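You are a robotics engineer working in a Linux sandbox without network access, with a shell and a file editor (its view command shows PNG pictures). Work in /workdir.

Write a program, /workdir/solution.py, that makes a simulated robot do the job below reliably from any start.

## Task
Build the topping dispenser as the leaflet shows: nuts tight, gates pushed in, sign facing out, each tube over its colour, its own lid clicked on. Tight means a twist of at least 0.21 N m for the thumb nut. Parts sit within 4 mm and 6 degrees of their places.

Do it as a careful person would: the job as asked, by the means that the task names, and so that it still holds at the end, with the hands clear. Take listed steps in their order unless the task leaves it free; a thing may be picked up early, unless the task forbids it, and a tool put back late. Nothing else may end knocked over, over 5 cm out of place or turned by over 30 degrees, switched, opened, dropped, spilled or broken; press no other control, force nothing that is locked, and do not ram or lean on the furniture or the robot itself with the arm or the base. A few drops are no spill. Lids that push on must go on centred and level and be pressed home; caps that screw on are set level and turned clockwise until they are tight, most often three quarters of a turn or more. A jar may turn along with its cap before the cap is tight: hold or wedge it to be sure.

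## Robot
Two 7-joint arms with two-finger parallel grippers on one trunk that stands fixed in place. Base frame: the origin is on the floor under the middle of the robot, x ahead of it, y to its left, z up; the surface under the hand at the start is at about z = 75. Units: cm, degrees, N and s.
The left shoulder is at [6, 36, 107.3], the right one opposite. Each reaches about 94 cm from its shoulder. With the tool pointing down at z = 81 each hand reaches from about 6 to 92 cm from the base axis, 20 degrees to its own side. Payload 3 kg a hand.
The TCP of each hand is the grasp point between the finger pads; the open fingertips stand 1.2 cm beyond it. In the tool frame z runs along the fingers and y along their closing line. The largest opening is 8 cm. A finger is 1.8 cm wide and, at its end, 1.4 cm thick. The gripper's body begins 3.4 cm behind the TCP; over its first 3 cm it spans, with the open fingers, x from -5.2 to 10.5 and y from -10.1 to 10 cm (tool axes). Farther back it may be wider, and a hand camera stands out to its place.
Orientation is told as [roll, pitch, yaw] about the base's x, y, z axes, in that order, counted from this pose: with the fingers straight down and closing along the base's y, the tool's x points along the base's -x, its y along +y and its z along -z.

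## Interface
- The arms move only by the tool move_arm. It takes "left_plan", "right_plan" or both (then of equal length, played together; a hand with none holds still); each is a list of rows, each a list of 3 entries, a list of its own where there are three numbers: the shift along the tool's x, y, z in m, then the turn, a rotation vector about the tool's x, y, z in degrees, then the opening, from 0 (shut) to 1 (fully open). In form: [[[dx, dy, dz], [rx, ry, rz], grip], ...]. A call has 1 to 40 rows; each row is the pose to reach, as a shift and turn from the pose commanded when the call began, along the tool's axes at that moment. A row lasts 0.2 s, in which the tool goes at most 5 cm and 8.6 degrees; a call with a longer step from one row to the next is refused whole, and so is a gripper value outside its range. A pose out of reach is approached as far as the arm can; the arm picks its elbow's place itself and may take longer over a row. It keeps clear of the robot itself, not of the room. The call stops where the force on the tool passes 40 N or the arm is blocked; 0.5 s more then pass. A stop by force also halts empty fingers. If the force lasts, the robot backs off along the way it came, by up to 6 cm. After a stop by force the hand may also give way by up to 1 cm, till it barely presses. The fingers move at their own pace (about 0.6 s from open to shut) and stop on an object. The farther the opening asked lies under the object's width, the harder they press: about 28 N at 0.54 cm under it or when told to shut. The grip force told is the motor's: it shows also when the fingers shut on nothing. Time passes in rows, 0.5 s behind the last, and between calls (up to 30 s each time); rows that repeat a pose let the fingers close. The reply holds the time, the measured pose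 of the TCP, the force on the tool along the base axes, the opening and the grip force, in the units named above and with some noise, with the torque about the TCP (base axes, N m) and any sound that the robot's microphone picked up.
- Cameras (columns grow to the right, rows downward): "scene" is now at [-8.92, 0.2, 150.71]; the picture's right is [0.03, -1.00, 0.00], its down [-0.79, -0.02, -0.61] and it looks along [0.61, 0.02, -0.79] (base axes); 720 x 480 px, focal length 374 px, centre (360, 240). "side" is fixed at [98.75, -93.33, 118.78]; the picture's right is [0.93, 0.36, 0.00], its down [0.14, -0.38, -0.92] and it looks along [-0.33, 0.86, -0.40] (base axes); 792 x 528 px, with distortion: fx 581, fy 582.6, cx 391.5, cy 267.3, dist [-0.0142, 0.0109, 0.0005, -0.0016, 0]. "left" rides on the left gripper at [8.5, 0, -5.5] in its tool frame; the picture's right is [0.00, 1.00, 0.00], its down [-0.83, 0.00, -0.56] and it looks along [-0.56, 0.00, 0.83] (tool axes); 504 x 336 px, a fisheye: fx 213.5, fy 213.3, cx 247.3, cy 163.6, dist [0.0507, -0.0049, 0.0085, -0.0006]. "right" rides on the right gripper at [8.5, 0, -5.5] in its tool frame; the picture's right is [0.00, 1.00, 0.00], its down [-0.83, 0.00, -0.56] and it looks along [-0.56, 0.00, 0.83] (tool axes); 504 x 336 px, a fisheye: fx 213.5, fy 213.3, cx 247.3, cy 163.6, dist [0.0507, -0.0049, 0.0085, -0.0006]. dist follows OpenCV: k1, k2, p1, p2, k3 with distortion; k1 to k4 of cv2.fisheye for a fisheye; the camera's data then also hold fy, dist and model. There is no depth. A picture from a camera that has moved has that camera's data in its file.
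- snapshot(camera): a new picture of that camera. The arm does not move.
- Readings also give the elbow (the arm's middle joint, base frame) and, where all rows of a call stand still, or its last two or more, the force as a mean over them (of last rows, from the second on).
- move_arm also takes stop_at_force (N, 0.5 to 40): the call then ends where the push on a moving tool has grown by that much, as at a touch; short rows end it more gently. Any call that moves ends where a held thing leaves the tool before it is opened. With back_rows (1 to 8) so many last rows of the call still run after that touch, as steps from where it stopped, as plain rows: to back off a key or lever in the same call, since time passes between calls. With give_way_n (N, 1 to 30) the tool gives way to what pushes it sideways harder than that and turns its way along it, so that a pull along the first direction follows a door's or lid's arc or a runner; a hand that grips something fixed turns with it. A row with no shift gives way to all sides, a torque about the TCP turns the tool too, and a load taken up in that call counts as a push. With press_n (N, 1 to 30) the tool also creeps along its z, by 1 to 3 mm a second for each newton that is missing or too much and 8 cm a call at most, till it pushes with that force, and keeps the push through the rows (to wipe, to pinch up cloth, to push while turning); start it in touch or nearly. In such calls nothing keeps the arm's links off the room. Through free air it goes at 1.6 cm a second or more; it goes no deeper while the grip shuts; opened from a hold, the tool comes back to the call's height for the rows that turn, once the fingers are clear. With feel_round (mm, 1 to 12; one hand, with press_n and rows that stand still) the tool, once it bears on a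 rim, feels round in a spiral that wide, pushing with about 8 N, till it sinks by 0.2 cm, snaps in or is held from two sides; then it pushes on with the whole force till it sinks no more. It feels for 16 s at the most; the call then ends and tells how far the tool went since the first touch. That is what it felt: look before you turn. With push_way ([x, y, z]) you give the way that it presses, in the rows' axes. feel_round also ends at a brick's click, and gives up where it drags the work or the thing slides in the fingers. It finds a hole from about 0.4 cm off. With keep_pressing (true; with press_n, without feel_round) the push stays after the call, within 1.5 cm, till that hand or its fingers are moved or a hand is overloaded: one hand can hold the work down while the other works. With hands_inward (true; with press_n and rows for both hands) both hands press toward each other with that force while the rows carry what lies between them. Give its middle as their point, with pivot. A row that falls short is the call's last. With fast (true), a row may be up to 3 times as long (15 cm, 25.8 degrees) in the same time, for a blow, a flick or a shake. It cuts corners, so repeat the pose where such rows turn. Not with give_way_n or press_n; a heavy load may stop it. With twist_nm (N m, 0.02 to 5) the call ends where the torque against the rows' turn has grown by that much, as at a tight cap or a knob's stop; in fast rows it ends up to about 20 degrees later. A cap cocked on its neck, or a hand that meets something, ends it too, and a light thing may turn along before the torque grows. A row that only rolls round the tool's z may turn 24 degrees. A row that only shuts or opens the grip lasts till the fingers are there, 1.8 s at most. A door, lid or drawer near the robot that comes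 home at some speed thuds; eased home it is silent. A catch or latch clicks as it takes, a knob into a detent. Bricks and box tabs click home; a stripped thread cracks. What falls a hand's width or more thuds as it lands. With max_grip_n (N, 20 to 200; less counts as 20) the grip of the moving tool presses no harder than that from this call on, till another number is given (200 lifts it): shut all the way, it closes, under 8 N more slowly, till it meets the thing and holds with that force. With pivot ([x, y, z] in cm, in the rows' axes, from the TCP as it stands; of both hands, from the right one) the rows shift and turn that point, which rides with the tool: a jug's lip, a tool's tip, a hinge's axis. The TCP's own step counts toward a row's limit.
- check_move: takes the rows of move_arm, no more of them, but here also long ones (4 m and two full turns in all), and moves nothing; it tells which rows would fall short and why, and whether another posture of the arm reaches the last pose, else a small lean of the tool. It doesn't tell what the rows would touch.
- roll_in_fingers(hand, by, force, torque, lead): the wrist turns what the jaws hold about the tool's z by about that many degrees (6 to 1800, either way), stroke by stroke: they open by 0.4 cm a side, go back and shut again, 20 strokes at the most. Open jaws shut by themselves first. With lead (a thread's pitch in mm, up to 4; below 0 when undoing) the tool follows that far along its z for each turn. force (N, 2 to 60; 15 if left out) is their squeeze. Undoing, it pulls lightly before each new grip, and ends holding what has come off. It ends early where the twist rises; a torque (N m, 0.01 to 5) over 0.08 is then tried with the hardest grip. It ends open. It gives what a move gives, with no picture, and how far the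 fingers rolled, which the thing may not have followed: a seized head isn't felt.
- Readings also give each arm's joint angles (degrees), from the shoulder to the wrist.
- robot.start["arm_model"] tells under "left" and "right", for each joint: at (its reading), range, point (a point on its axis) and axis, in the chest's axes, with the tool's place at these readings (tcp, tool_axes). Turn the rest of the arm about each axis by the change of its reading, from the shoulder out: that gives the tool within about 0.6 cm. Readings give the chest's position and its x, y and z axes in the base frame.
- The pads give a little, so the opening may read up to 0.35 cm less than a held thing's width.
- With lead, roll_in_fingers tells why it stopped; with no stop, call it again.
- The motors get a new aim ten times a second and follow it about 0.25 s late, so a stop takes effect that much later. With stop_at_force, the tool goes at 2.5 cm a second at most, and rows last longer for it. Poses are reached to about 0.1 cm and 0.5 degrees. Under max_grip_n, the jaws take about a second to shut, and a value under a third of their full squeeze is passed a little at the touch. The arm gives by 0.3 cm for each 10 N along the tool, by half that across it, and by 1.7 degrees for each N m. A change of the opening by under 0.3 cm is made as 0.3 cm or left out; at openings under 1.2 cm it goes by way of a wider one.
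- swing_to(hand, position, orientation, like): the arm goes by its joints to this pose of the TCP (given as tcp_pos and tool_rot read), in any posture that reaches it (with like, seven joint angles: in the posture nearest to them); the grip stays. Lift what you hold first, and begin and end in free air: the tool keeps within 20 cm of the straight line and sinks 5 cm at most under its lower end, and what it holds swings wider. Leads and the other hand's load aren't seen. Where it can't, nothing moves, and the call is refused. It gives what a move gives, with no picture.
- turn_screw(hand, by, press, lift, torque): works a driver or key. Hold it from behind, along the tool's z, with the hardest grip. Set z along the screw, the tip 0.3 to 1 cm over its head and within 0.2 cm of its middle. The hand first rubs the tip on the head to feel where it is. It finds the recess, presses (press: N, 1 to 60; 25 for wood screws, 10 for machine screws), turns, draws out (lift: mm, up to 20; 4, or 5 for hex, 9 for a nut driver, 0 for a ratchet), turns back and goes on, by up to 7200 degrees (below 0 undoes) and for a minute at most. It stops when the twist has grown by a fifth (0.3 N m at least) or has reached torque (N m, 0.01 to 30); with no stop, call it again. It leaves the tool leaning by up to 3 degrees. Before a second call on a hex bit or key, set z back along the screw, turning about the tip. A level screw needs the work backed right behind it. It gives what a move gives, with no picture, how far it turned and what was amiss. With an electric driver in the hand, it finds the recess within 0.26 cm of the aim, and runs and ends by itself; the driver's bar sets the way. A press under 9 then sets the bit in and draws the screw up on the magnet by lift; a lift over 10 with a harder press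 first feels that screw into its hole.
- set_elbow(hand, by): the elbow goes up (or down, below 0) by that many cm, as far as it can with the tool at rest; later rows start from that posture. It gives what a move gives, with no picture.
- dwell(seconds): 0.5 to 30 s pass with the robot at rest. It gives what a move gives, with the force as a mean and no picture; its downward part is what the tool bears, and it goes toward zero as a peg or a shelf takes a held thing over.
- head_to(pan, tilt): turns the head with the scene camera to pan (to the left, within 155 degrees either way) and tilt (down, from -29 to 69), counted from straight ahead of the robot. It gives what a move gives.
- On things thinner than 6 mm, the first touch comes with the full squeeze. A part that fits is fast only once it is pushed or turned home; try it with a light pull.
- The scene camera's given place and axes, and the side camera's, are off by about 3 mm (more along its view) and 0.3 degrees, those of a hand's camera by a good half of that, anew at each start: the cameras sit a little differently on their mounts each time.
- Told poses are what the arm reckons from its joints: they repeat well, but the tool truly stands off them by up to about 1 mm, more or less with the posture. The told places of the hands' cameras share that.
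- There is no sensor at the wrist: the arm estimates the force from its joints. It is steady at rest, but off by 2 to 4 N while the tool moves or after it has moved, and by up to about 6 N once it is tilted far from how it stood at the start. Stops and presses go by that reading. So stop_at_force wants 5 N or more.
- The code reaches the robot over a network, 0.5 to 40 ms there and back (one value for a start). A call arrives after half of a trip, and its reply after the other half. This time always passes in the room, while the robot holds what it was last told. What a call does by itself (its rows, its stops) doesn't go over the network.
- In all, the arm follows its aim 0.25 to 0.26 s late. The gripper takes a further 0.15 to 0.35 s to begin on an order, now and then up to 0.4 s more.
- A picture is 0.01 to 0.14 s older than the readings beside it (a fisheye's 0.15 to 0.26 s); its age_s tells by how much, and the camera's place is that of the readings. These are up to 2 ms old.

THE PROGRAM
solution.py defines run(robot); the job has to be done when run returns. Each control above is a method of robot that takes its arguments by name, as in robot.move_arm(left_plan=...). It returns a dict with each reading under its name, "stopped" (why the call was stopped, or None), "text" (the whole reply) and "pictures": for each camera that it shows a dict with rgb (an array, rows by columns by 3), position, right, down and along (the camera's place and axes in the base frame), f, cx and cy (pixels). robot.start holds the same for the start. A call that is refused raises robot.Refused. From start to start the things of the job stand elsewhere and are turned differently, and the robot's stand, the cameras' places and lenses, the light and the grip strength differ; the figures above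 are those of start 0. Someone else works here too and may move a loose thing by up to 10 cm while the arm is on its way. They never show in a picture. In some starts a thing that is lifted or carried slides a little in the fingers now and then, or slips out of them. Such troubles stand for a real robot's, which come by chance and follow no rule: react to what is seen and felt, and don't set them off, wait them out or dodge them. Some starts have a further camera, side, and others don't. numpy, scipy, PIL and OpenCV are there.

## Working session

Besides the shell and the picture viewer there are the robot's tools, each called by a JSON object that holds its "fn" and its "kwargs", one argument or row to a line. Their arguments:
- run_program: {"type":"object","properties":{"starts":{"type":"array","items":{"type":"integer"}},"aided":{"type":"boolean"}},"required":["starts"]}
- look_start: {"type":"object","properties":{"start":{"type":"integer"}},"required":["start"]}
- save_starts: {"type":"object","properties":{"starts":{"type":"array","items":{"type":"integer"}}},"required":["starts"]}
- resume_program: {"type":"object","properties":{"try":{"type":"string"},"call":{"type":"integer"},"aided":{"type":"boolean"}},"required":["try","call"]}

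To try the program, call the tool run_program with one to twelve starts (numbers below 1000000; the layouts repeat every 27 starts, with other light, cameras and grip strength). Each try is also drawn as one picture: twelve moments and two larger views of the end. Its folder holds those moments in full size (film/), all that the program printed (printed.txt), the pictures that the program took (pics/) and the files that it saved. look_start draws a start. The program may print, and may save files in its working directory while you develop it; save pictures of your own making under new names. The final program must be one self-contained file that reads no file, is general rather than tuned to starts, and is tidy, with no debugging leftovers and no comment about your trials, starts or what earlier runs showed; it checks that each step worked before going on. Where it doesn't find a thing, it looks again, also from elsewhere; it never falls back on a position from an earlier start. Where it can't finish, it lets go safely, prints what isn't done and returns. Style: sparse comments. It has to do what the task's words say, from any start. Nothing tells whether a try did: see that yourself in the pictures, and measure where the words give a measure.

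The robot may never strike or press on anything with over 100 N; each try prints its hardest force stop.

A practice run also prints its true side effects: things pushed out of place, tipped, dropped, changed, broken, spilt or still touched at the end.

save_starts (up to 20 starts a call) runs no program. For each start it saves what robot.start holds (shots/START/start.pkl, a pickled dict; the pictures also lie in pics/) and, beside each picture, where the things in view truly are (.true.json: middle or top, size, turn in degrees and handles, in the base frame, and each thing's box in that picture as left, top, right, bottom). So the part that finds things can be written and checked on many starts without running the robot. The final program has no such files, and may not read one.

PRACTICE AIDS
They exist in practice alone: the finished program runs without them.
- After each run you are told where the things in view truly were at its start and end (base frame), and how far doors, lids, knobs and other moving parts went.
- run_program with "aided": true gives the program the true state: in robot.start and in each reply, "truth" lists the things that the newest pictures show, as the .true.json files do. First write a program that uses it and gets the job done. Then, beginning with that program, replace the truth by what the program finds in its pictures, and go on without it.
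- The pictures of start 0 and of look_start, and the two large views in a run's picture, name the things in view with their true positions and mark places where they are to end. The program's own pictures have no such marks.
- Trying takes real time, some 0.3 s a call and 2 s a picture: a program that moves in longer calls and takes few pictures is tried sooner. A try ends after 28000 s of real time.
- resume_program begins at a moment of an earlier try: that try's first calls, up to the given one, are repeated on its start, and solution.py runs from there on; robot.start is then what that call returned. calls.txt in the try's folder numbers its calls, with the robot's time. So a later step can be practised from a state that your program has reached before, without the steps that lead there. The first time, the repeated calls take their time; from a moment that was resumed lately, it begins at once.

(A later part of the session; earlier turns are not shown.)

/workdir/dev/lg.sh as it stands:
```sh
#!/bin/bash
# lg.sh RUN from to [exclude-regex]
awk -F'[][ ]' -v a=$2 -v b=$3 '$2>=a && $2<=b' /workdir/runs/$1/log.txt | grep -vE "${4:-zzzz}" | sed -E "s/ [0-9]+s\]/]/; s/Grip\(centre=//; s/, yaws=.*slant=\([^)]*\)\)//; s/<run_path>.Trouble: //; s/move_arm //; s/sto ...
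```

```bash
cd /workdir && sed -n 278,306p src/70_handle.py; W=170 dev/lg.sh 047_start159 342 422 "^.[0-9]+ [0-9]+s. move_arm" | sed 's/stops so far.*//' | head -80
```

```text
    def relay(self, thing, plan):
        grasp = self.take(thing, plan)
        self.put_down(grasp.hand, grasp.goal)

    def clear_away(self, thing, reserved):
        self.make_room(thing, reserved)
        if thing.kind in LARGE and not self.planner.stopover(thing, reserved=reserved):
            place, tenants = self.planner.vacancy(thing, reserved)
            for other in tenants:
                self.clear_away(other, [*reserved, place, *[Thing(ELBOW_ROOM, each.pose) for each in (thing, place)]])
        self.relay(thing, lambda: self.planner.stopover(thing, reserved=reserved))

    def make_room(self, thing, reserved=()):
        reserved = [*reserved, Thing(ELBOW_ROOM, shift(*thing.centre))]
        for other in self.planner.crowders(thing):
            self.relay(other, lambda: self.planner.stopover(other, reserved=reserved))

    def work_loose(self, thing):
        """Slides a part that lies where no grasp fits, or makes room for that. Tells whether it did."""
        if not self.planner.site(thing).open() and (stroke := self.planner.stroke(thing)):
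            self.nudge(thing, stroke)
            return True
        reserved = [Thing(ELBOW_ROOM, shift(*thing.centre))]
        for other in sorted(self.bench.loose, key=lambda each: np.linalg.norm(each.centre - thing.centre)):
            if 0 < np.linalg.norm(other.centre - thing.centre) < 12 and self.planner.stopover(other, reserved=reserved):
                self.clear_away(other, reserved)
                return True
        return False
[342] touched 0.08
[342] STEP 9 valve body
[342] take valve body (65.47 53.08 75.00|-85.8 t0.0) left (0, 0, 3.7), width=5.0 lean 0 -2.09
[345] refit slide gate (74.80 44.53 75.00|127.0 t0.0) [0.03 0.07 0. 0. 0. 0.46] 0.53
[345] refit valve body (62.08 61.02 75.00|-172.3 t0.0) [ 0.08 0. 0. 0. 0. 89.4 ] 0.49
[345] refit valve body (65.55 53.11 75.00|-86.1 t0.0) [ 0.08 0.03 0. 0. 0. -0.34] 0.64
[346] {stop: 14} left [65.48, 53.13, 83.93] F [-1.2, -2.2, 0.6] gap 7.97 
[347] refit slide gate (74.77 44.54 75.00|127.0 t0.0) [-0.03 0. 0. 0. 0. -0.01] 0.56
[347] refit valve body (62.06 61.06 75.00|-83.5 t0.0) [-0.02 0.04 0. 0. 0. 88.83] 0.49
[347] refit valve body (65.53 53.12 75.00|-86.0 t0.0) [-0.02 0.01 0. 0. 0. 0.13] 0.60
[349] {stop: 14} left [65.55, 53.12, 82.39] F [0.8, -3.0, -0.5] gap 6.56 
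[350] {stop: 6} left [65.58, 53.17, 78.74] F [-0.6, -1.9, 0.0] gap 6.56 
[354] gripped 4.97 18.0 [-1.7 -2.3 -0.6] [ 0.02 0.02 0.01 -0.01 0.1 -0.02]
[355] carry [0, 0, 0, 0, 0, 0, 0, 0, 2, 2, 2, 2, 2, 2, 2, 2, 2, 4, 4, 4, 4, 4, 4, 8, 9, 9, 11, 12, 12, 12, 12, 13, 15] 
[358] hold [-0.01 0. ] 0.61 gap 4.97
[358] refit bridge (62.53 3.96 84.40|88.1 t0.0) [ 0. 0.09 0. 0. 0. -0.08] 0.75
[360] hold [-0.01 0. ] 0.61 gap 4.97
[360] refit bridge (62.53 4.01 84.40|88.0 t0.0) [-0. 0.05 0. 0. 0. -0.04] 0.69
[361] {max_grip_n: 200, stop: 12} left [62.35, -3.6, 90.11] F [-0.9, -1.5, -1.5] gap 4.97 
[363] {stop: 7} left [62.26, -3.67, 87.13] F [-0.6, -2.2, 1.0] gap 4.97 stopped in row 20 (left hand): the force on the tool changed by as much as was asked; the commande
[363] short 0.02
[366] seated [-0. -0.13 -0.03 -0.55 -0.03 -0.02] 0.65
[366] STEP 10 valve body
[366] take valve body (84.13 56.32 75.00|-110.5 t0.0) left (0, 0, 3.7), width=5.0 lean 10 -0.95
[371] refit valve body (84.23 56.33 75.00|-109.5 t0.0) [0.1 0.01 0. 0. 0. 1. ] 0.63
[372] {stop: 14} left [84.25, 56.43, 83.99] F [-0.8, -2.5, -1.3] gap 7.97 
[373] refit valve body (84.21 56.33 75.00|-109.1 t0.0) [-0.02 0.01 0. 0. 0. 0.38] 0.59
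[375] {stop: 14} left [84.23, 56.31, 82.57] F [-0.8, -2.1, -0.7] gap 6.56 
[376] {stop: 6} left [84.24, 56.31, 78.71] F [-0.1, -2.0, -0.9] gap 6.56 
[378] gripped 5.00 18.2 [-0.5 -2.1 -0.4] [-0.05 0.02 -0.04 0. -0. -0.11]
[379] carry [0, 0, 0, 0, 0, 0, 0, 0, 0, 0, 0, 0, 0, 0, 0, 0, 0, 0, 1, 4, 6, 6, 9, 10, 12, 12, 12, 15] 
[383] hold [-0.06 0. ] 0.62 gap 5.00
[383] refit bridge (62.51 3.87 84.40|88.0 t0.0) [-0.02 -0.14 0. 0. 0. 0.01] 0.73
[385] hold [-0. -0.] 0.63 gap 5.00
[385] refit bridge (62.51 3.88 84.40|87.9 t0.0) [-0.01 0.01 0. 0. 0. -0.09] 0.64
[386] {max_grip_n: 200, stop: 12} left [62.55, 3.94, 90.01] F [-0.6, -1.4, 0.0] gap 5.00 
[388] {stop: 7} left [62.52, 3.94, 87.02] F [0.5, -1.8, 0.6] gap 5.00 stopped in row 20 (left hand): the force on the tool changed by as much as was asked; the commanded 
[388] short -0.03
[391] seated [ 0.01 -0.01 -0.04 -0.65 0. -0.6 ] 0.54
[391] STEP 11 valve body
[391] take valve body (62.06 61.06 75.00|-83.5 t0.0) left (0, 0, 3.7), width=5.0 lean 10 -0.53
[396] refit valve body (62.05 61.07 75.00|-77.6 t0.0) [-0.01 0.01 0. 0. 0. 5.9 ] 0.53
[397] {stop: 14} left [62.12, 61.03, 84.12] F [-1.7, -0.7, -0.8] gap 7.99 
[398] refit valve body (62.07 61.10 75.00|-78.7 t0.0) [ 0.02 0.03 0. 0. 0. -1.09] 0.49
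[400] {stop: 14} left [62.04, 61.1, 82.53] F [-0.2, -1.3, -0.7] gap 6.59 
[401] {stop: 6} left [62.02, 61.09, 78.7] F [-0.5, -2.2, -0.7] gap 6.59 
[407] settle 0.10 0.03
[408] gripped 4.94 18.4 [-0.2 -2.1 0.2] [ 0.01 -0.04 0.04 -0.02 0.1 0.11]
[409] carry [0, 0, 0, 0, 0, 0, 0, 1, 2, 2, 2, 2, 2, 2, 2, 2, 2, 2, 2, 2, 2, 2, 2, 5, 7, 8, 9, 11, 12, 12, 12, 13, 15] 
[413] hold [-0.01 0.01] 0.45 gap 4.94
[413] refit bridge (62.50 3.86 84.40|88.1 t0.0) [-0.01 -0.01 0. 0. 0. 0.14] 0.66
[415] hold [-0. 0.01] 0.47 gap 4.94
[415] refit bridge (62.52 3.92 84.40|88.2 t0.0) [0.02 0.05 0. 0. 0. 0.09] 0.55
[416] {max_grip_n: 200, stop: 12} left [62.81, 11.5, 90.16] F [-1.0, -0.8, -0.9] gap 4.91 
[418] {stop: 7} left [62.79, 11.55, 87.51] F [0.2, -1.3, -0.5] gap 4.89 stopped in row 20 (left hand): the force on the tool changed by as much as was asked; the commande
[418] short 0.37
[419] {stop: 22} left [62.77, 11.54, 87.47] F [-0.3, -1.2, -0.4] gap 4.89 stopped in row 10 (left hand): the force on the tool changed by as much as was asked; the comman
[419] pushed 0.33
[422] seated [ 0.04 -0.01 0.38 -0.81 -0.42 -1.64] 0.53
[422] STEP 12 slide gate
[422] take slide gate (74.77 44.54 75.00|127.0 t0.0) left (0, -1.4, 1.7), width=2.8 lean 0 3.53
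```

```bash
cd /workdir && cat dev/ov.py | head -40; ls runs/047_start159 | head -80 | tr '\n' ' '
```

```text
exec(open('/workdir/dev/lib.py').read())
# ov.py run calls... [box=l,t,r,b] [s=2] [c=2] [raw=1]
o=dict(a.split('=') for a in sys.argv if '=' in a); R=records(sys.argv[1]); ims=[]
for c in [int(a) for a in sys.argv[2:] if '=' not in a]:
    c=min(R,key=lambda k:abs(k-c)); v,b=rview(R[c]); im=overlay(v,[] if 'raw' in o else [t for t in b.things if np.linalg.norm(t.centre-v.eye)<float(o.get('d',35))],int(o.get('s',2)),eval(o.get('box','None')),float(o.get('g',.7)))
    cv2.putText(im,str(c),(5,18),0,.6,(0,255,255),2); ims.append(im)
mont(ims,'/tmp/m.png',min(len(ims),int(o.get('c',2))))
calls.txt film film.png jpg_00.pkl jpg_01.pkl jpg_02.pkl jpg_03.pkl jpg_04.pkl jpg_05.pkl jpg_06.pkl jpg_07.pkl jpg_08.pkl jpg_09.pkl jpg_10.pkl jpg_11.pkl jpg_12.pkl jpg_13.pkl jpg_14.pkl jpg_15.pkl log.txt pics printed.txt solution.py state_01.pkl state_02.pkl state_03.pkl state_04.pkl state_05.pkl state_06.pkl state_07.pkl state_08.pkl state_09.pkl state_10.pkl state_11.pkl state_12.pkl state_13.pkl state_14.pkl state_15.pkl state_16.pkl state_17.pkl views.pkl 
```

```bash
cd /workdir && head -26 runs/047_start159/log.txt | cut -c1-150; python dev/ov.py 047_start159 396 398 373 415 s=2 c=2 d=25
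```

```text
[0 0s] STEP 0 finding the parts
[28 84s]     swing_to {'hand': 'left', 'position': [46.0, 50.0, 112.0], 'orientation': [0, 0, 0], 'like': [-19.29, -23.71, 0.0, 135.43, -0.0, 68.27, -
[34 102s]   refit stand (73.54 8.49 75.00|143.2 t0.0) [ 0.09  0.07  0.    0.    0.   -0.02] 0.53
[34 104s]   refit rack (53.88 39.20 75.00|90.2 t0.0) [ 0.01 -0.01  0.    0.    0.    0.04] 0.67
[34 106s]   refit bridge (49.24 3.30 75.00|93.2 t0.0) [0.04 0.02 0.   0.   0.   0.23] 0.61
[34 109s]   refit sign holder (56.41 -23.07 75.00|104.5 t0.0) [-0.07  0.12  0.    0.    0.   -0.12] 0.48
[34 114s]   refit crumb tray (76.50 -17.52 75.00|143.9 t0.0) [ 0.02  0.09  0.    0.    0.   -0.04] 0.63
[34 115s]   refit pink lid (48.09 -36.86 75.00|0.0 t0.0) [0. 0. 0. 0. 0. 0.] 0.74
[34 116s]   refit green lid (33.62 -22.00 75.00|-0.0 t0.0) [ 0.01 -0.    0.    0.    0.   -0.  ] 0.69
[34 116s]   refit brown lid (34.11 -36.08 75.00|-0.0 t0.0) [ 0. -0.  0.  0.  0. -0.] 0.66
[34 117s]   refit cup (58.44 -39.25 75.00|0.0 t0.0) [-0.    0.    0.    0.    0.    0.01] 0.65
[34 118s]   refit slide gate (74.59 44.24 75.00|127.0 t0.0) [ 0.02  0.02  0.    0.    0.   -0.81] 0.63
[34 120s]   refit valve body (83.97 56.03 75.00|-110.4 t0.0) [ 0.01 -0.02  0.    0.    0.    1.14] 0.62
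[34 122s]   refit valve body (65.38 52.90 75.00|-85.9 t0.0) [-0.01  0.    0.    0.    0.    0.58] 0.62
[34 123s]   refit thumb nut (86.35 29.57 75.00|0.0 t0.0) [0.01 0.12 0.   0.   0.   0.01] 0.59
[34 123s]   refit cup (39.42 -12.06 75.00|0.0 t0.0) [-0.    0.    0.    0.    0.    0.01] 0.60
[34 124s]   refit tube (43.05 50.45 75.00|0.0 t0.0) [-0.   -0.    0.    0.    0.    0.01] 0.63
[34 125s]   refit cup (47.64 -19.99 75.00|0.0 t0.0) [0.01 0.01 0.   0.   0.   0.01] 0.59
[34 126s]   refit thumb nut (66.27 39.53 75.00|0.0 t0.0) [0.09 0.   0.   0.   0.   0.  ] 0.60
[34 126s]   refit tube (39.05 41.55 75.00|0.0 t0.0) [ 0.   -0.01  0.    0.    0.    0.  ] 0.57
[34 128s]   refit slide gate (73.26 37.24 75.00|91.8 t0.0) [ 0.08  0.04  0.    0.    0.   -0.5 ] 0.58
[34 128s]   refit tube (49.99 31.10 75.65|-0.0 t0.0) [ 0.02 -0.    0.    0.    0.   -0.  ] 0.56
[34 129s]   refit slide gate (68.15 30.00 75.00|-68.1 t0.0) [0.06 0.09 0.   0.   0.   1.5 ] 0.57
[34 131s]   refit valve body (61.89 60.82 75.00|97.8 t0.0) [ 0.   -0.01  0.    0.    0.   -0.18] 0.52
[34 144s] mount [ 0.   -0.08 -0.04 -0.24  0.18  0.2 ] 9
[34 144s] mount [-0.04  0.07  0.09 -0.02  0.18  0.2 ] 9
```

View /tmp/m.png

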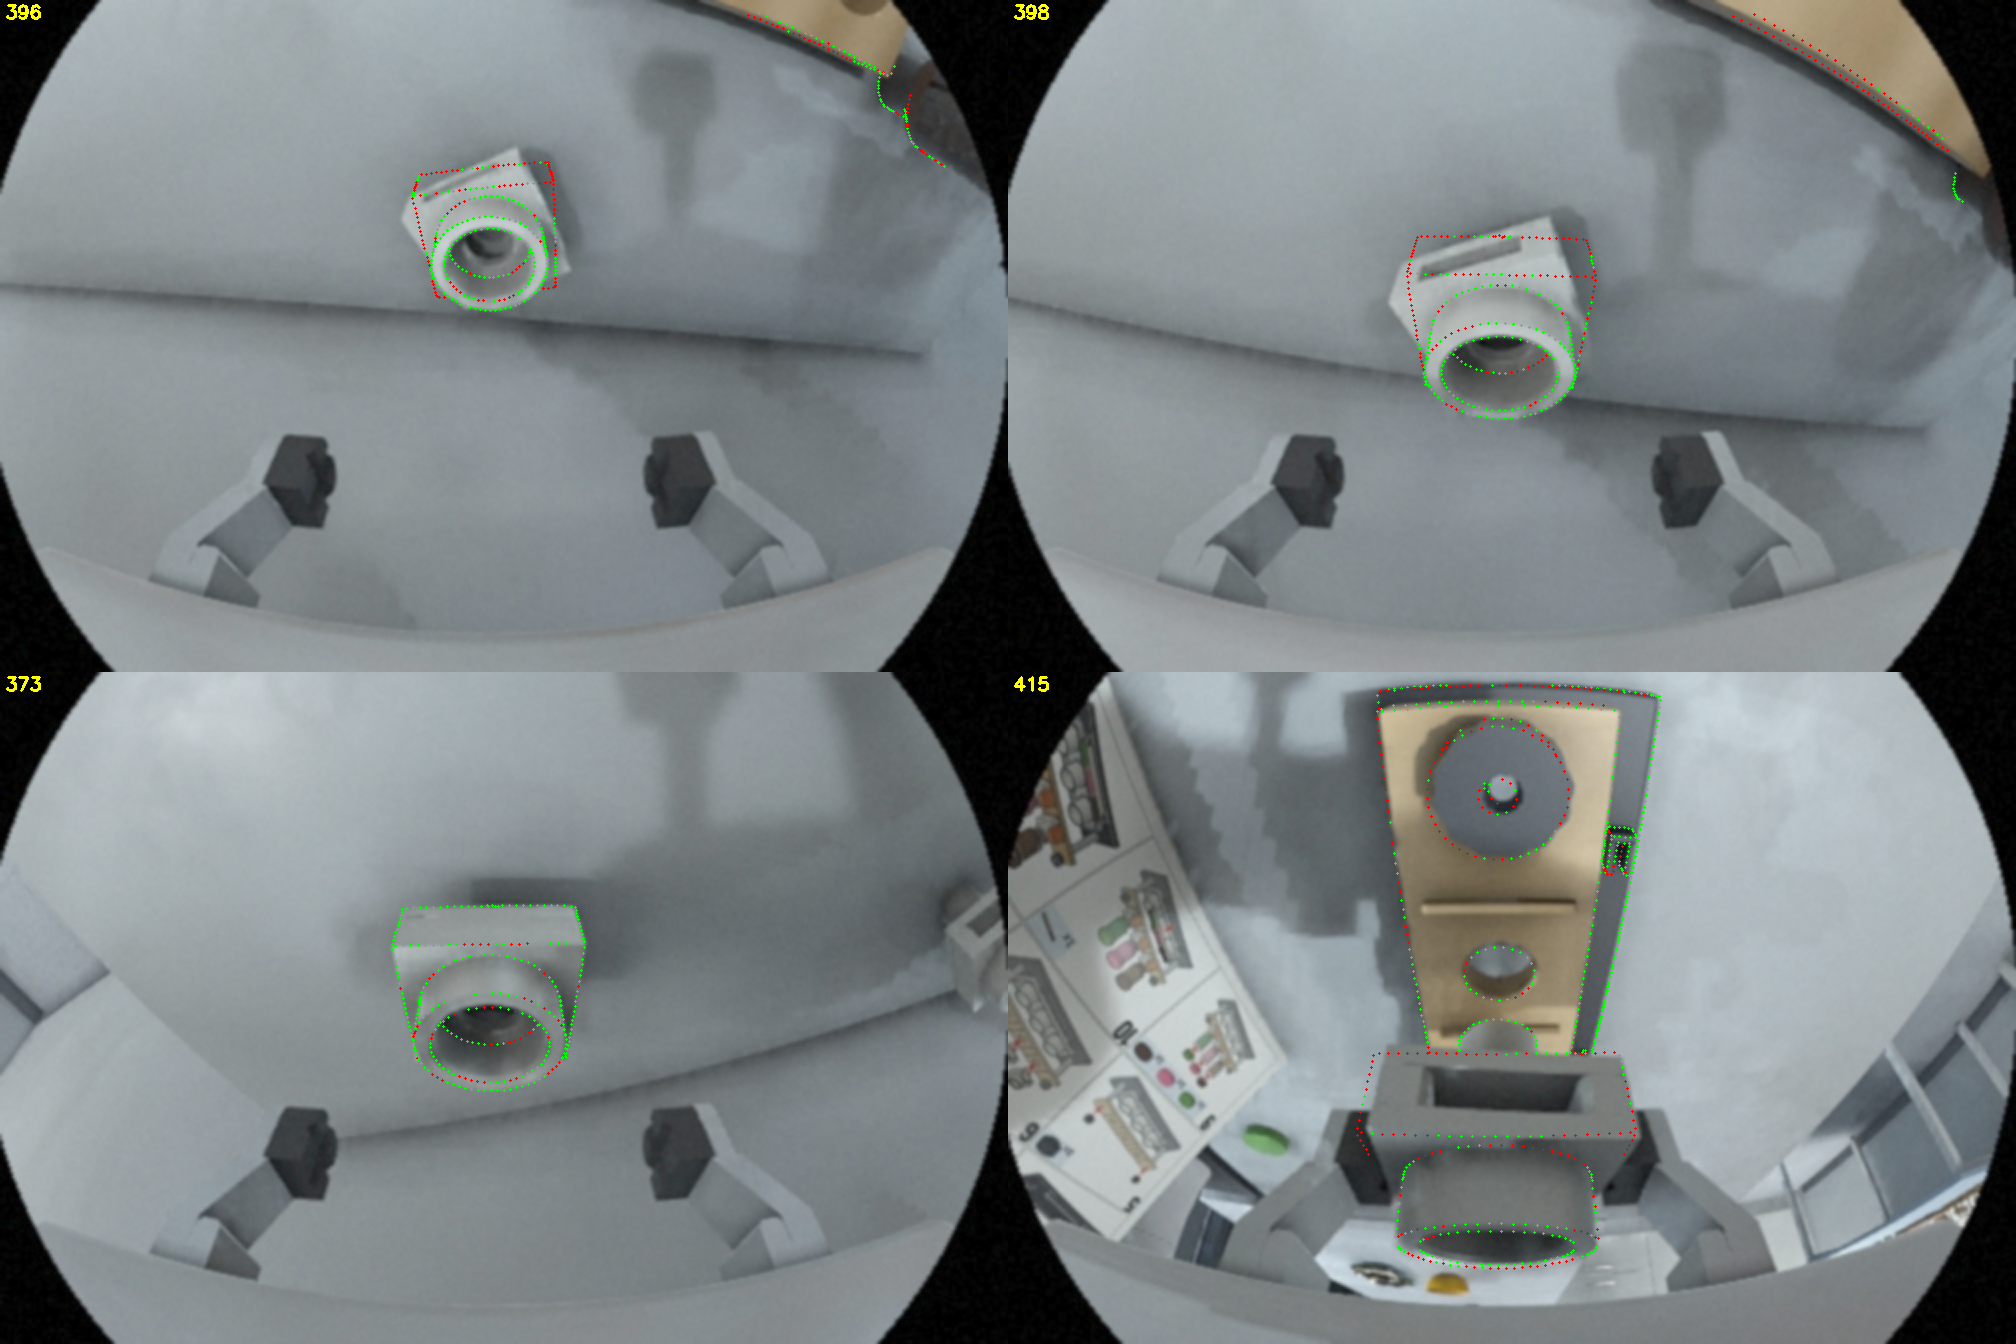

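```bash
cd /workdir && cat src/40_find.py
```

```text
# ---------------------------------------------------------------- finding things

LARGE = (STAND, RACK, BRIDGE, HOLDER, TRAY)
SMALL = (*LIDS, *(TUBE, GATE, CUP, VALVE) * 3, NUT, NUT)


class Sweep:
    """The edges and colours of several views, laid over each other level by level on a grid."""
    CELL = 0.35
    BINS = 12
    HEIGHT = 13

    def __init__(self, views, low, high, masked=()):
        self.views, self.low = views, np.array(low, float)
        self.size = np.ceil((high - self.low) / self.CELL).astype(int)
        self.masks = [view.plan_mask(masked) for view in views]
        self.planes = {}

    def blend(self, level, layer):
        total = np.int16(0)
        for view, mask in zip(self.views, self.masks):
            zoom = PLAN_FOCAL / max(view.eye[2] - TABLE_Z - level * self.CELL, 2)
            corner = (self.low - view.eye[:2]) * zoom + PLAN_HALF
            mapping = np.array([[zoom * self.CELL, 0, corner[1]], [0, zoom * self.CELL, corner[0]]])
            total = total + cv2.warpAffine(cv2.copyTo(view.plan[layer], mask), mapping, self.size[::-1].tolist(),
                                           flags=cv2.INTER_LINEAR | cv2.WARP_INVERSE_MAP)
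        return total

    def plane(self, level, layer):
        """In per cent, a colour's share, or for a number the evidence of edges that run that way."""
        planes = self.planes.setdefault(level, {})
        if not planes:
            planes["scale"] = 100 / (self.blend(level, "weight") + np.float32(8))
        if layer in COLOURS and layer not in planes:
            planes[layer] = (self.blend(level, layer) * planes["scale"]).astype(np.int8)
        elif layer not in planes:
            first, second = [part * planes["scale"] for part in cv2.split(self.blend(level, "edges"))]
            for k, angle in enumerate(np.linspace(0, 2 * np.pi, self.BINS, endpoint=False, dtype=np.float32)):
                planes[k] = (first * np.cos(angle) + second * np.sin(angle)).astype(np.int8)
        return planes[layer]

    def total(self, cells, layers, low, high):
        result = np.zeros(high - low, np.int16)
        for (x, y, level), layer in zip(cells.tolist(), layers):
            x0, y0 = low[0] + x, low[1] + y
            part = self.plane(level, layer)[max(x0, 0):max(high[0] + x, 0), max(y0, 0):max(high[1] + y, 0)]
            x0, y0 = max(-x0, 0), max(-y0, 0)
            result[x0:x0 + part.shape[0], y0:y0 + part.shape[1]] += part
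        return result / np.float32(100 * len(cells))

    def proposals(self, kind, rest, count, centre=None, reach=None, yaws=None):
        """The likeliest poses of a kind that lies as rest says, but anywhere and turned any way."""
        shape = kind.shape
        rest = shift(*-apply(rest, shape.centre)[:2]) @ rest
        edges, (spots, colours) = shape.outline(apply(inverse(rest), [0, 0, 60])), shape.painted(None, 60)
        top = apply(rest, shape.skin)[:, 2].min() + self.HEIGHT
        edges = thinned(edges[apply(rest, edges[:, :3])[:, 2] < top], 150)
        spots, colours = [part[apply(rest, spots)[:, 2] < top] for part in (spots, colours)]
        low, high = np.zeros(2, int), self.size
        if centre is not None:
            low, high = [np.clip((centre[:2] + side * reach - self.low) / self.CELL, 0, self.size).astype(int)
                         for side in SIDES]
            if (low == high).any():
                return []
        yaws = yaws or (0, max(kind.period, 1) if abs(rest[2, 2]) > 0.99 else 360)
        best, best_yaw = np.full(high - low, -1, np.float32), np.zeros(high - low, np.float32)
        for yaw in np.arange(*yaws, np.degrees(0.6 / shape.radius)):
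            pose = turn(z=yaw) @ rest
            ways = edges[:, 3:] @ pose[:3, :3].T
            bins = np.round(np.arctan2(ways[:, 1], ways[:, 0]) / np.pi * self.BINS).astype(int) % self.BINS
            score = self.total(np.round(apply(pose, edges[:, :3]) / self.CELL).astype(int), bins.tolist(), low, high)
            score *= 0.1 + self.total(np.round(apply(pose, spots) / self.CELL).astype(int), colours, low, high)
            best_yaw[score > best] = yaw
            np.maximum(best, score, out=best)
        peaks = np.argwhere(best == cv2.dilate(best, np.ones((7, 7), np.uint8)))
        peaks = peaks[np.argsort(-best[tuple(peaks.T)])[:count]]
        return [(best[x, y], shift(*self.low + (low + (x, y)) * self.CELL, TABLE_Z) @ turn(z=best_yaw[x, y]) @ rest)
                for x, y in peaks]


ON_TABLE = (0.4, 0.4, 0, 0, 0, 4)
LEANING = (0.4, 0.4, 0.4, 8, 8, 6)
GLOSSY = (STAND, NUT)


def score_of(thing):
    return thing.score


def best_views(shape, pose, views, blockers, count):
    points = apply(pose, thinned(shape.skin, 30))
    worth = [view.sees(points, blockers).mean() / np.linalg.norm(points.mean(0) - view.eye) for view in views]
    return [views[k] for k in np.argsort(worth)[::-1][:count] if worth[k] >= 0.3 * max(worth)]


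def colour_match(shape, pose, views, blockers):
    matches = []
    for view in views:
        points, colours = shape.painted(apply(inverse(pose), view.eye), 200)
        points = apply(pose, points)
        pixels, seen = view.project(points), view.sees(points, blockers)
        for colour in set(colours):
            chosen = seen & (colours == colour)
            if chosen.any():
                matches.extend(likeness(colour, view.tones(pixels[None, chosen]))[0])
    return sum(matches) / (len(matches) + 2)


def examine(kind, guess, views, others, sigma=ON_TABLE, **search):
    """Fits a kind near a guess. The thing's score tells how well it matches the pictures."""
    blockers = outlines(others)
    views = best_views(kind.shape, guess, views, blockers, 4 if kind.shape.radius < 8 else 8)
    guesses = [guess] + [guess @ twin for twin in kind.twins if sigma is ON_TABLE]
    pose, edges = max((fit(kind.shape, each, views, sigma, blockers, **search) for each in guesses), key=lambda f: f[1])
    glare = ramp(edges, 0.5, 0.9) if kind in GLOSSY else 0
    return Thing(kind, pose, edges * max(colour_match(kind.shape, pose, views, blockers), glare) ** 0.5)


def overlaps(thing, others, depth=0.25):
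    """Whether a thing runs into another one that it can't have knocked away."""
    for other in others:
        if other.kind in (RACK, HOLDER) and thing.pose[2, 3] > TABLE_Z + 0.4 and tilt_of(thing.pose) < 5:
            continue
        if thing.kind.shape.radius > 8 and other.kind in SMALL and not other.parent:
            continue
        if other.kind is LEAFLET and other.distance(thing.surface()).min() < 0:
            x, y, _ = apply(inverse(other.pose), thing.surface()).T
            if all(((side * y > 2 * depth) & (np.abs(x) < 20)).any() for side in SIDES):
                return True
        offset = np.linalg.norm(thing.centre - other.centre)
        if offset < thing.kind.shape.radius + other.kind.shape.radius:
            for first, second in ((thing, other), (other, thing)):
                distances = first.distance(second.surface(400))
                if offset < 2.2 or distances.min() < -depth or (distances < 0).mean() > 0.5 * depth:
                    return True
    return False


def candidates(kind, rests, sweep, known, ground, count):
    """Examines the likeliest places of a kind on the table or on another thing, for each way that it may lie."""
    found, level = [], ground.pose[2, 3] + ground.kind.deck
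    for rest in rests:
        proposals = sweep.proposals(kind, raised(rest, level - TABLE_Z), 60, ground.centre, ground.kind.shape.radius)
        things = (Thing(kind, pose) for _, pose in proposals)
        free = (thing for thing in things
                if ground.distance(np.r_[thing.centre[:2], level]) < 0.3 and not overlaps(thing, known, 0.6))
        found += [examine(kind, thing.pose, sweep.views, known) for thing in itertools.islice(free, count)]
    return found


def leaning(things, views, known):
    """The best pose near any of some guesses for a thing that may be tilted any way."""
    kind, about = things[0].kind, shift(*things[0].kind.shape.centre)

    def refined(seen, jolt=np.zeros(6)):
        seen = Thing(kind, nudged(seen.pose @ about, jolt) @ inverse(about))
        for _ in range(2):
            seen = examine(kind, seen.pose, views, known, LEANING, reach=15, about=about[:3, 3], starts=200)
        unsound = seen.surface()[:, 2].min() < TABLE_Z - 0.3 or overlaps(seen, known, 0.6)
        return replace(seen, score=seen.score * (0.7 if unsound else 1))

    best = max(map(refined, things), key=score_of)
    for jolt in np.random.default_rng(0).normal(0, np.linspace(2.5, 0, 10)[:, None] * LEANING):
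        best = max(best, refined(best, jolt), key=score_of)
    return best


def in_rack(kinds, rack, sweep, known):
    found = []
    for kind, (x, y, _, floor) in itertools.product(kinds, RACK_HOLES):
        if kind.name in (TUBE.name, VALVE.name):
            for _, pose in sweep.proposals(kind, shift(z=floor), 1, apply(rack.pose, (x, y, 0)), 1):
                found.append(examine(kind, pose, sweep.views, known))
    return found


def on_table(table, points, border=0.0):
    return (np.abs(apply(inverse(table.pose), points)[..., :2]) < TABLE_HALF - border).all()


def accept(found, wanted, known, least):
    """Moves the best of the found things that don't run into each other from wanted to known."""
    for thing in sorted(found, key=lambda thing: -thing.score):
        if thing.score >= least and thing.kind in wanted and not overlaps(thing, known):
            wanted.remove(thing.kind)
            known.append(thing)


def colourfulness(sign, views, blockers):
    """The evidence that the sign's front shows a pink and a green label; below zero where it is seen blank."""
    points, total = apply(sign, [[(middle + x, -0.25, 1.8) for x in spread(-2.4, 2.4, 0.2)] for middle in (0, 6)]), 0
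    for view in views:
        pink, green = view.tones(view.project(points)) @ [1, -1, 0]
        seen = view.sees(points[0], blockers) & view.sees(points[1], blockers)
        total += max(-unit(view.eye - sign[:3, 3]) @ sign[:3, 1], 0) ** 2 * (pink - green - 0.17) @ seen
    return total


def pinkness(tube, views, others):
    """Ranks a tube's filling from green (low) to pink (high). The wall is clear only where seen face on."""
    blockers = outlines(others, tube)
    wall = np.vstack([circle(0, 0, z, 2.5, 0.5)[:, :3] for z in (3.6, 4.6, 5.6, 6.6)])
    points, normals = apply(tube.pose, wall), wall * [0.4, 0.4, 0] @ tube.pose[:3, :3].T
    values, weights = [], []
    for view in views:
        way, pixels = view.eye - points, view.project(points)
        facing = np.maximum((way * normals).sum(1) / np.linalg.norm(way, axis=1), 0)
        weights.append(facing ** 4 * view.sees(points, blockers) + 1e-9)
        values.append(view.tones(pixels[None])[0] @ [0.75, -1.25, 0.5])
    return np.average(values, weights=weights)
```

```bash
cd /workdir && W=190 dev/lg.sh 047_start164 186 454 "move_arm|refit stand" | sed 's/stops so far.*//' | head -120
```

```text
[186] seated [-0. -0.02 -0.09 1.19 -0.74 -0. ] 0.65
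[186] STEP 6 bridge
[186] take bridge (80.25 -44.66 75.00|0.0 t0.0) right (0, 0, 1.4), width=5.6 lean 0 0.58
[188] swing_to {hand: left, position: [46.0, 47.35, 112.0], orientation: [0, 0, 0], like: [-15.86, -25.11, 0.0, 136.62, -0.0, 68.49, -15.86]} left [46.01, 47.31, 111.98] F [2.0, -0.2, -0.3] 
[191] refit bridge (80.11 -44.70 75.00|0.1 t0.0) [-0.14 -0.04 0. 0. 0. 0.06] 0.64
[193] refit bridge (80.13 -44.72 75.00|0.2 t0.0) [ 0.02 -0.02 0. 0. 0. 0.14] 0.55
[200] gripped 5.56 30.4 [0.6 0.8 2. ] [-0.02 -0.03 0.02 0. 0. 0.2 ]
[201] carry [0, 1, 4, 6, 6, 6, 6, 8, 9, 11, 14, 14, 14, 14, 14, 15, 17] 
[202] TROUBLE the bridge has slipped
[224] refit brown lid (62.77 -28.04 75.00|-0.0 t0.0) [-0.02 0.14 0. 0. 0. 0. ] 0.70
[224] searched bridge [65.75 -4.48 83.83] [((65.75 -4.48 83.03|80.7 t0.3), 1.0), ((75.67 -13.28 75.42|72.2 t0.8), 0.68)]
[230] refit brown lid (62.84 -28.06 75.00|-0.0 t0.0) [ 0.07 -0.02 0. 0. 0. 0. ] 0.71
[230] searched bridge [ 75.66 -13.28 76.22] [((75.67 -13.28 75.42|72.2 t0.8), 0.68), ((75.70 -13.29 75.42|72.1 t0.8), 0.68)]
[230] take bridge (75.67 -13.28 75.42|72.2 t0.8) right (0, 0, 2.46), width=5.54 lean 1 3.25
[233] refit bridge (75.69 -13.27 75.42|72.1 t0.8) [ 0.02 0.01 0. 0. 0. -0.1 ] 0.76
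[235] refit bridge (75.67 -13.30 75.42|71.9 t0.8) [-0.02 -0.03 0. 0. -0. -0.11] 0.69
[241] gripped 0.00 21.5 [-0.1 -1.1 6. ] [ 0.07 0.02 0.03 0.22 0.41 -0.15]
[242] TROUBLE the fingers didnt shut well on the bridge
[254] swing_to {hand: left, position: [46.0, 47.35, 112.0], orientation: [0, 0, 0], like: [-15.86, -25.11, 0.0, 136.62, -0.0, 68.49, -15.86]} left [46.0, 47.38, 112.01] F [1.0, -1.0, -0.4] g
[261] refit brown lid (62.85 -28.12 75.00|-0.0 t0.0) [ 0.01 -0.06 0. 0. 0. 0.01] 0.71
[261] searched bridge [ 75.66 -13.3 76.22] [((75.67 -13.30 75.42|71.9 t0.8), 1.0), ((75.20 -14.89 75.42|71.5 t0.8), 0.69)]
[261] take bridge (75.20 -14.89 75.42|71.5 t0.8) right (7.6, 0, 2.46), width=5.54 lean 1 4.78
[263] refit bridge (75.18 -14.91 75.42|71.6 t0.8) [-0.02 -0.02 0. -0. 0. 0.12] 0.75
[265] refit bridge (75.16 -14.87 75.42|71.6 t0.8) [-0.02 0.04 0. 0. 0. -0.07] 0.77
[270] gripped 0.00 16.5 [ 1.3 -1.1 4.8] [-0.03 -0.06 0.04 -0.13 -0. -0.28]
[271] TROUBLE the fingers didnt shut well on the bridge
[283] swing_to {hand: left, position: [46.0, 47.35, 112.0], orientation: [0, 0, 0], like: [-15.86, -25.11, 0.0, 136.62, -0.0, 68.49, -15.86]} left [46.02, 47.36, 111.97] F [-0.6, 0.4, 0.7] g
[290] refit brown lid (62.83 -28.16 75.00|0.0 t0.0) [-0.02 -0.04 0. 0. 0. 0.01] 0.67
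[290] searched bridge [ 75.15 -14.87 76.22] [((75.16 -14.87 75.42|71.6 t0.8), 1.0), ((76.76 -10.33 75.36|71.5 t2.2), 0.72)]
[290] take bridge (76.76 -10.33 75.36|71.5 t2.2) right (0, 0, 2.46), width=5.54 lean 2 3.16
[292] refit bridge (76.78 -10.34 75.36|71.5 t2.2) [ 0.02 -0. 0. 0. 0. 0.06] 0.74
[294] refit bridge (76.81 -10.34 75.36|71.5 t2.2) [ 0.03 -0. 0. -0. 0. -0.03] 0.69
[300] gripped 0.00 23.3 [-0.9 -0.6 6. ] [ 0.09 -0.03 0.09 0.11 -0.05 -0.11]
[301] TROUBLE the fingers didnt shut well on the bridge
[313] swing_to {hand: left, position: [46.0, 47.35, 112.0], orientation: [0, 0, 0], like: [-15.86, -25.11, 0.0, 136.62, -0.0, 68.49, -15.86]} left [46.0, 47.32, 111.97] F [0.1, 1.3, -0.8] ga
[320] refit brown lid (62.83 -28.11 75.00|0.0 t0.0) [0. 0.05 0. 0. 0. 0.01] 0.71
[320] searched bridge [ 76.78 -10.33 76.16] [((76.81 -10.34 75.36|71.5 t2.2), 1.0), ((76.39 -12.18 75.37|72.1 t1.8), 0.69)]
[320] searched bridge [ 76.42 -12.17 75.8 ] [((76.42 -12.17 75.00|72.1 t0.0), 0.54), ((76.39 -12.18 75.37|72.1 t1.8), 0.69)]
[320] searched bridge [ 74.07 -19.45 75.8 ] [((74.07 -19.45 75.00|72.2 t0.0), 0.45), ((76.39 -12.18 75.37|72.1 t1.9), 0.69)]
[320] searched bridge [78.77 -4.91 75.8 ] [((78.77 -4.91 75.00|72.0 t0.0), 0.37), ((76.39 -12.18 75.37|72.1 t1.9), 0.69)]
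[320] take bridge (76.39 -12.18 75.37|72.1 t1.8) right (7.6, 0, 2.46), width=5.54 lean 2 5.72
[322] refit bridge (76.33 -12.19 75.37|72.1 t1.8) [-0.06 -0.02 0. -0. 0. 0.07] 0.78
[324] refit bridge (76.32 -12.16 75.37|72.1 t1.8) [-0. 0.03 0. -0. 0. -0.06] 0.74
[329] gripped 0.00 23.8 [1.1 0.7 5.1] [ 0.04 -0.1 0.08 -0. 0.45 0.1 ]
[330] TROUBLE the fingers didnt shut well on the bridge
[343] swing_to {hand: left, position: [46.0, 47.35, 112.0], orientation: [0, 0, 0], like: [-15.86, -25.11, 0.0, 136.62, -0.0, 68.49, -15.86]} left [46.03, 47.34, 111.96] F [-0.2, -0.5, -0.2]
[351] refit brown lid (62.84 -28.09 75.00|0.0 t0.0) [0.01 0.02 0. 0. 0. 0.01] 0.70
[351] searched bridge [ 76.3 -12.15 76.17] [((76.32 -12.16 75.37|72.1 t1.8), 1.0), ((76.08 -13.29 75.37|71.9 t1.8), 0.69)]
[351] searched bridge [ 76.12 -13.28 75.8 ] [((76.12 -13.28 75.00|71.9 t0.0), 0.52), ((76.08 -13.29 75.39|71.9 t1.8), 0.69)]
[351] searched bridge [78.49 -6.02 75.8 ] [((78.49 -6.02 75.00|71.8 t0.0), 0.36), ((76.08 -13.29 75.39|71.9 t1.8), 0.69)]
[351] take bridge (76.08 -13.29 75.39|71.9 t1.8) right (0, 0, 2.46), width=5.54 lean 2 4.16
[353] refit bridge (76.11 -13.32 75.39|71.9 t1.8) [ 0.03 -0.02 0. 0. 0. 0.01] 0.75
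[355] refit bridge (76.06 -13.30 75.39|71.9 t1.8) [-0.04 0.01 0. -0. 0. -0.05] 0.73
[361] gripped 0.00 21.2 [-0.3 -0.2 5.7] [ 0.02 -0.04 0.08 0.11 0.27 0.19]
[362] TROUBLE the fingers didnt shut well on the bridge
[374] swing_to {hand: left, position: [46.0, 47.35, 112.0], orientation: [0, 0, 0], like: [-15.86, -25.11, 0.0, 136.62, -0.0, 68.49, -15.86]} left [46.0, 47.32, 111.97] F [1.5, -0.5, 0.3] ga
[381] refit brown lid (62.82 -28.14 75.00|0.0 t0.0) [-0.02 -0.05 0. 0. 0. 0.01] 0.72
[381] searched bridge [ 76.04 -13.29 76.19] [((76.06 -13.30 75.39|71.9 t1.8), 1.0), ((76.63 -11.92 75.39|72.0 t1.8), 0.7)]
[381] searched bridge [ 76.68 -11.86 75.8 ] [((76.68 -11.86 75.00|71.9 t0.0), 0.54), ((76.65 -11.92 75.38|72.0 t2.5), 0.7)]
[381] searched bridge [79.04 -4.61 75.8 ] [((79.04 -4.61 75.00|71.9 t0.0), 0.39), ((76.65 -11.92 75.38|72.0 t2.5), 0.7)]
[401] searched bridge [ 76.74 -11.87 75.8 ] [((76.74 -11.87 75.00|72.1 t0.0), 0.58), ((76.64 -11.91 75.37|72.0 t1.5), 0.68)]
[401] searched bridge [ 74.39 -19.13 75.8 ] [((74.39 -19.13 75.00|72.1 t0.0), 0.44), ((76.64 -11.91 75.37|72.0 t1.6), 0.68)]
[401] searched bridge [79.09 -4.65 75.8 ] [((79.09 -4.65 75.00|72.0 t0.0), 0.4), ((76.64 -11.91 75.37|72.0 t1.6), 0.68)]
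[401] take bridge (76.63 -11.92 75.39|72.0 t1.8) right (7.6, 0, 2.46), width=5.54 lean 2 5.39
[404] refit bridge (76.57 -11.89 75.39|72.1 t1.8) [-0.06 0.03 0. -0. -0. 0.11] 0.72
[406] refit bridge (76.60 -11.87 75.39|72.0 t1.8) [ 0.02 0.01 0. -0. 0. -0.09] 0.74
[411] gripped 0.00 23.0 [-0.9 -1.3 5.5] [ 0.05 -0.05 0.06 0.05 -0.24 -0.03]
[412] TROUBLE the fingers didnt shut well on the bridge
[425] swing_to {hand: left, position: [46.0, 47.35, 112.0], orientation: [0, 0, 0], like: [-15.86, -25.11, 0.0, 136.62, -0.0, 68.49, -15.86]} left [46.01, 47.38, 112.03] F [0.3, -0.2, -1.2] 
[433] refit brown lid (62.85 -28.12 75.00|0.0 t0.0) [0.03 0.03 0. 0. 0. 0.01] 0.70
[433] searched bridge [ 76.57 -11.86 76.19] [((76.60 -11.87 75.39|72.0 t1.8), 1.0), ((78.08 -8.28 75.38|71.5 t0.5), 0.7)]
[433] take bridge (78.08 -8.28 75.38|71.5 t0.5) right (0, 0, 1.4), width=5.6 lean 1 2.99
[435] refit bridge (78.04 -8.26 75.38|71.4 t0.5) [-0.04 0.02 0. -0. -0. -0.1 ] 0.79
[437] refit bridge (78.06 -8.27 75.38|71.6 t0.5) [ 0.02 -0.01 0. -0. -0. 0.2 ] 0.74
[442] gripped 5.56 30.3 [ 0.2 -0.5 2.9] [-0.01 -0.02 0.01 0.24 0.07 0.18]
[443] carry [2, 4, 4, 5, 9, 13, 14, 14, 15, 17] 
[446] hold [ 0.02 -0. ] 0.62 gap 5.56
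[448] hold [ 0. -0.] 0.62 gap 5.56
[451] short -0.10
[454] seated [ 0. 0.06 -0.1 0.21 0.62 -0.1 ] 0.77
[454] STEP 7 thumb nut
[454] take thumb nut (80.93 38.01 75.00|0.0 t0.0) left (0, 0, 1.95), width=2.95 lean 0 3.19
```

```bash
cd /workdir && W=190 dev/lg.sh 047_start165 178 290 "refit stand" | sed 's/stops so far.*//' | head -80
```

```text
[178] seated [ 0.04 -0.03 -0.07 -0.1 0.04 0. ] 0.68
[178] STEP 6 bridge
[178] take bridge (50.10 8.43 75.00|83.2 t0.0) left (0, 0, 2.6), width=5.54 lean 10 3.47
[180] swing_to {hand: right, position: [46.0, -37.0, 112.0], orientation: [0, 0, 0], like: [-1.45, -28.05, 0.0, 139.02, 0.0, 69.03, -1.45]} right [45.98, -36.97, 112.0] F [-0.2, -0.4, -0.4] 
[183] refit bridge (50.02 8.44 75.00|83.2 t0.0) [-0.08 0.02 0. 0. 0. 0.08] 0.51
[184] {stop: 14} left [50.03, 8.42, 80.12] F [0.0, -0.7, 1.4] gap 8.01 
[185] refit bridge (49.99 8.40 75.00|83.2 t0.0) [-0.03 -0.04 0. 0. 0. 0.01] 0.48
[187] {stop: 14} left [49.96, 8.46, 78.62] F [0.8, -1.2, 1.2] gap 6.21 
[188] {stop: 6} left [50.02, 8.4, 77.62] F [0.2, -2.4, 0.8] gap 6.21 
[193] gripped 5.64 42.4 [-0.6 -1.5 -0.1] [ 0.04 0.07 -0.01 -0.29 0.03 0.21]
[194] carry [0, 1, 4, 7, 11, 14, 14, 15, 17] 
[195] {} left [61.93, 8.8, 93.18] F [-0.2, -0.7, -1.6] gap 0.00 stopped in row 7 (left hand): the held thing left the tool; the commanded pose is now the measured one
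[195] TROUBLE the bridge has slipped
[211] refit valve body (57.91 31.10 75.65|-90.3 t0.0) [-0.05 -0.03 0. 0. 0. -0.04] 0.68
[211] refit brown lid (52.14 -14.88 75.00|0.0 t0.0) [0.19 0.11 0. 0. 0. 0.01] 0.65
[211] refit thumb nut (68.14 28.72 75.00|0.0 t0.0) [0. 0. 0. 0. 0. 0.] 0.00
[211] searched bridge [61.89 8.8 85.02] [((61.89 8.80 84.22|81.1 t0.2), 1.0), ((52.67 7.41 75.00|-101.3 t0.0), 0.71)]
[217] refit valve body (57.84 31.10 75.65|-90.3 t0.0) [-0.07 -0.01 0. 0. 0. -0.02] 0.65
[217] refit brown lid (52.05 -14.88 75.00|0.0 t0.0) [-0.09 -0. 0. 0. 0. 0. ] 0.66
[217] searched bridge [52.67 7.41 75.8 ] [((52.67 7.41 75.00|-101.3 t0.0), 0.71), ((52.66 7.42 75.00|-101.4 t0.0), 0.69)]
[223] searched thumb nut [68.14 28.72 75.89] [((68.14 28.72 75.00|0.0 t0.0), 1.0), ((68.12 28.73 75.00|0.0 t0.0), 0.59)]
[229] searched thumb nut [68.12 28.73 75.89] [((68.12 28.73 75.00|0.0 t0.0), 0.59), ((68.14 28.74 75.00|0.0 t0.0), 0.59)]
[229] take bridge (52.67 7.41 75.00|-101.3 t0.0) left (0, 0, 2.46), width=5.54 lean 0 2.99
[231] refit bridge (52.76 7.36 75.00|-101.3 t0.0) [ 0.09 -0.06 0. -0. 0. 0.01] 0.63
[232] {stop: 14} left [52.77, 7.43, 80.01] F [-0.7, -0.1, 0.3] gap 8.01 
[233] refit bridge (52.92 7.69 75.00|-101.3 t0.0) [ 0.16 0.34 0. -0. 0. 0.07] 0.53
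[235] {stop: 14} left [52.88, 7.66, 78.53] F [-0.2, -0.7, 0.9] gap 6.21 
[236] {stop: 6} left [52.94, 7.67, 77.81] F [0.0, -1.1, -0.2] gap 6.21 stopped in row 4 (left hand): the force on the tool changed by as much as was asked; the commanded pose now lies on the
[236] TROUBLE the fingers met something over the bridge
[252] refit valve body (57.87 31.08 75.65|-90.4 t0.0) [ 0.03 -0.02 0. 0. 0. -0.02] 0.63
[252] refit brown lid (52.06 -14.89 75.00|0.0 t0.0) [ 0.01 -0.01 0. 0. 0. 0.01] 0.62
[252] refit thumb nut (68.06 28.71 75.00|0.0 t0.0) [-0.07 -0.03 0. 0. 0. 0. ] 0.66
[252] searched bridge [52.92 7.69 75.8 ] [((52.92 7.69 75.00|-101.3 t0.0), 1.0), ((52.66 7.39 75.00|78.6 t0.0), 0.68)]
[252] take bridge (52.66 7.39 75.00|78.6 t0.0) right (0, 0, 2.46), width=5.54 lean 0 3.91
[254] swing_to {hand: left, position: [46.0, 50.0, 112.0], orientation: [0, 0, 0], like: [-19.28, -23.68, 0.0, 135.37, -0.0, 68.32, -19.28]} left [45.95, 49.97, 111.99] F [-0.6, -1.2, -0.9] 
[257] refit bridge (52.81 7.42 75.00|78.6 t0.0) [ 0.16 0.03 0. -0. -0. -0.07] 0.68
[258] {stop: 14} right [52.85, 7.39, 80.05] F [0.8, -0.3, 0.7] gap 8.01 
[259] refit bridge (52.91 7.69 75.00|78.6 t0.0) [ 0.1 0.27 0. -0. -0. -0.01] 0.51
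[261] {stop: 14} right [52.92, 7.69, 78.51] F [0.4, -1.5, 0.4] gap 6.21 
[262] {stop: 6} right [52.92, 7.73, 77.78] F [0.8, 0.2, 0.5] gap 6.21 stopped in row 3 (right hand): the force on the tool changed by as much as was asked; the commanded pose now lies on the
[262] TROUBLE the fingers met something over the bridge
[278] refit valve body (57.86 31.08 75.65|-90.4 t0.0) [-0.01 0.01 0. 0. 0. -0.01] 0.65
[278] refit brown lid (52.07 -14.89 75.00|0.0 t0.0) [0.01 0. 0. 0. 0. 0.01] 0.64
[278] refit thumb nut (68.05 28.74 75.00|0.0 t0.0) [-0.01 0.03 0. 0. 0. 0. ] 0.64
[278] searched bridge [52.91 7.69 75.8 ] [((52.91 7.69 75.00|78.6 t0.0), 1.0), ((52.73 7.38 75.00|78.6 t0.0), 0.64)]
[278] searched bridge [52.73 7.38 75.8 ] [((52.73 7.38 75.00|78.6 t0.0), 0.64), ((52.73 7.38 75.00|78.6 t0.0), 0.64)]
[278] searched bridge [51.23 -0.09 75.8 ] [((51.23 -0.09 75.00|78.7 t0.0), 0.5), ((52.73 7.38 75.00|78.6 t0.0), 0.64)]
[278] take bridge (52.73 7.38 75.00|78.6 t0.0) left (0, 0, 2.46), width=5.54 lean 0 4.49
[280] refit bridge (52.53 7.47 75.00|78.6 t0.0) [-0.2 0.1 0. 0. 0. -0.04] 0.65
[281] {stop: 14} left [52.57, 7.49, 80.06] F [0.2, -1.1, 0.7] gap 8.01 
[282] refit bridge (52.53 7.77 75.00|78.8 t0.0) [0.01 0.3 0. 0. 0. 0.17] 0.50
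[284] {stop: 14} left [52.51, 7.82, 78.44] F [-1.1, -0.5, 0.6] gap 6.21 
[285] {stop: 6} left [52.51, 7.73, 77.8] F [0.4, -1.4, 0.3] gap 6.21 stopped in row 3 (left hand): the force on the tool changed by as much as was asked; the commanded pose now lies on the r
[285] TROUBLE the fingers met something over the bridge
```

```bash
cd /workdir && python dev/ov.py 047_start165 183 185 231 233 s=2 c=2 d=25 && cp /tmp/m.png /tmp/m1.png && python dev/ov.py 047_start164 191 193 233 235 s=2 c=2 d=25
```

```text
(no output)
```

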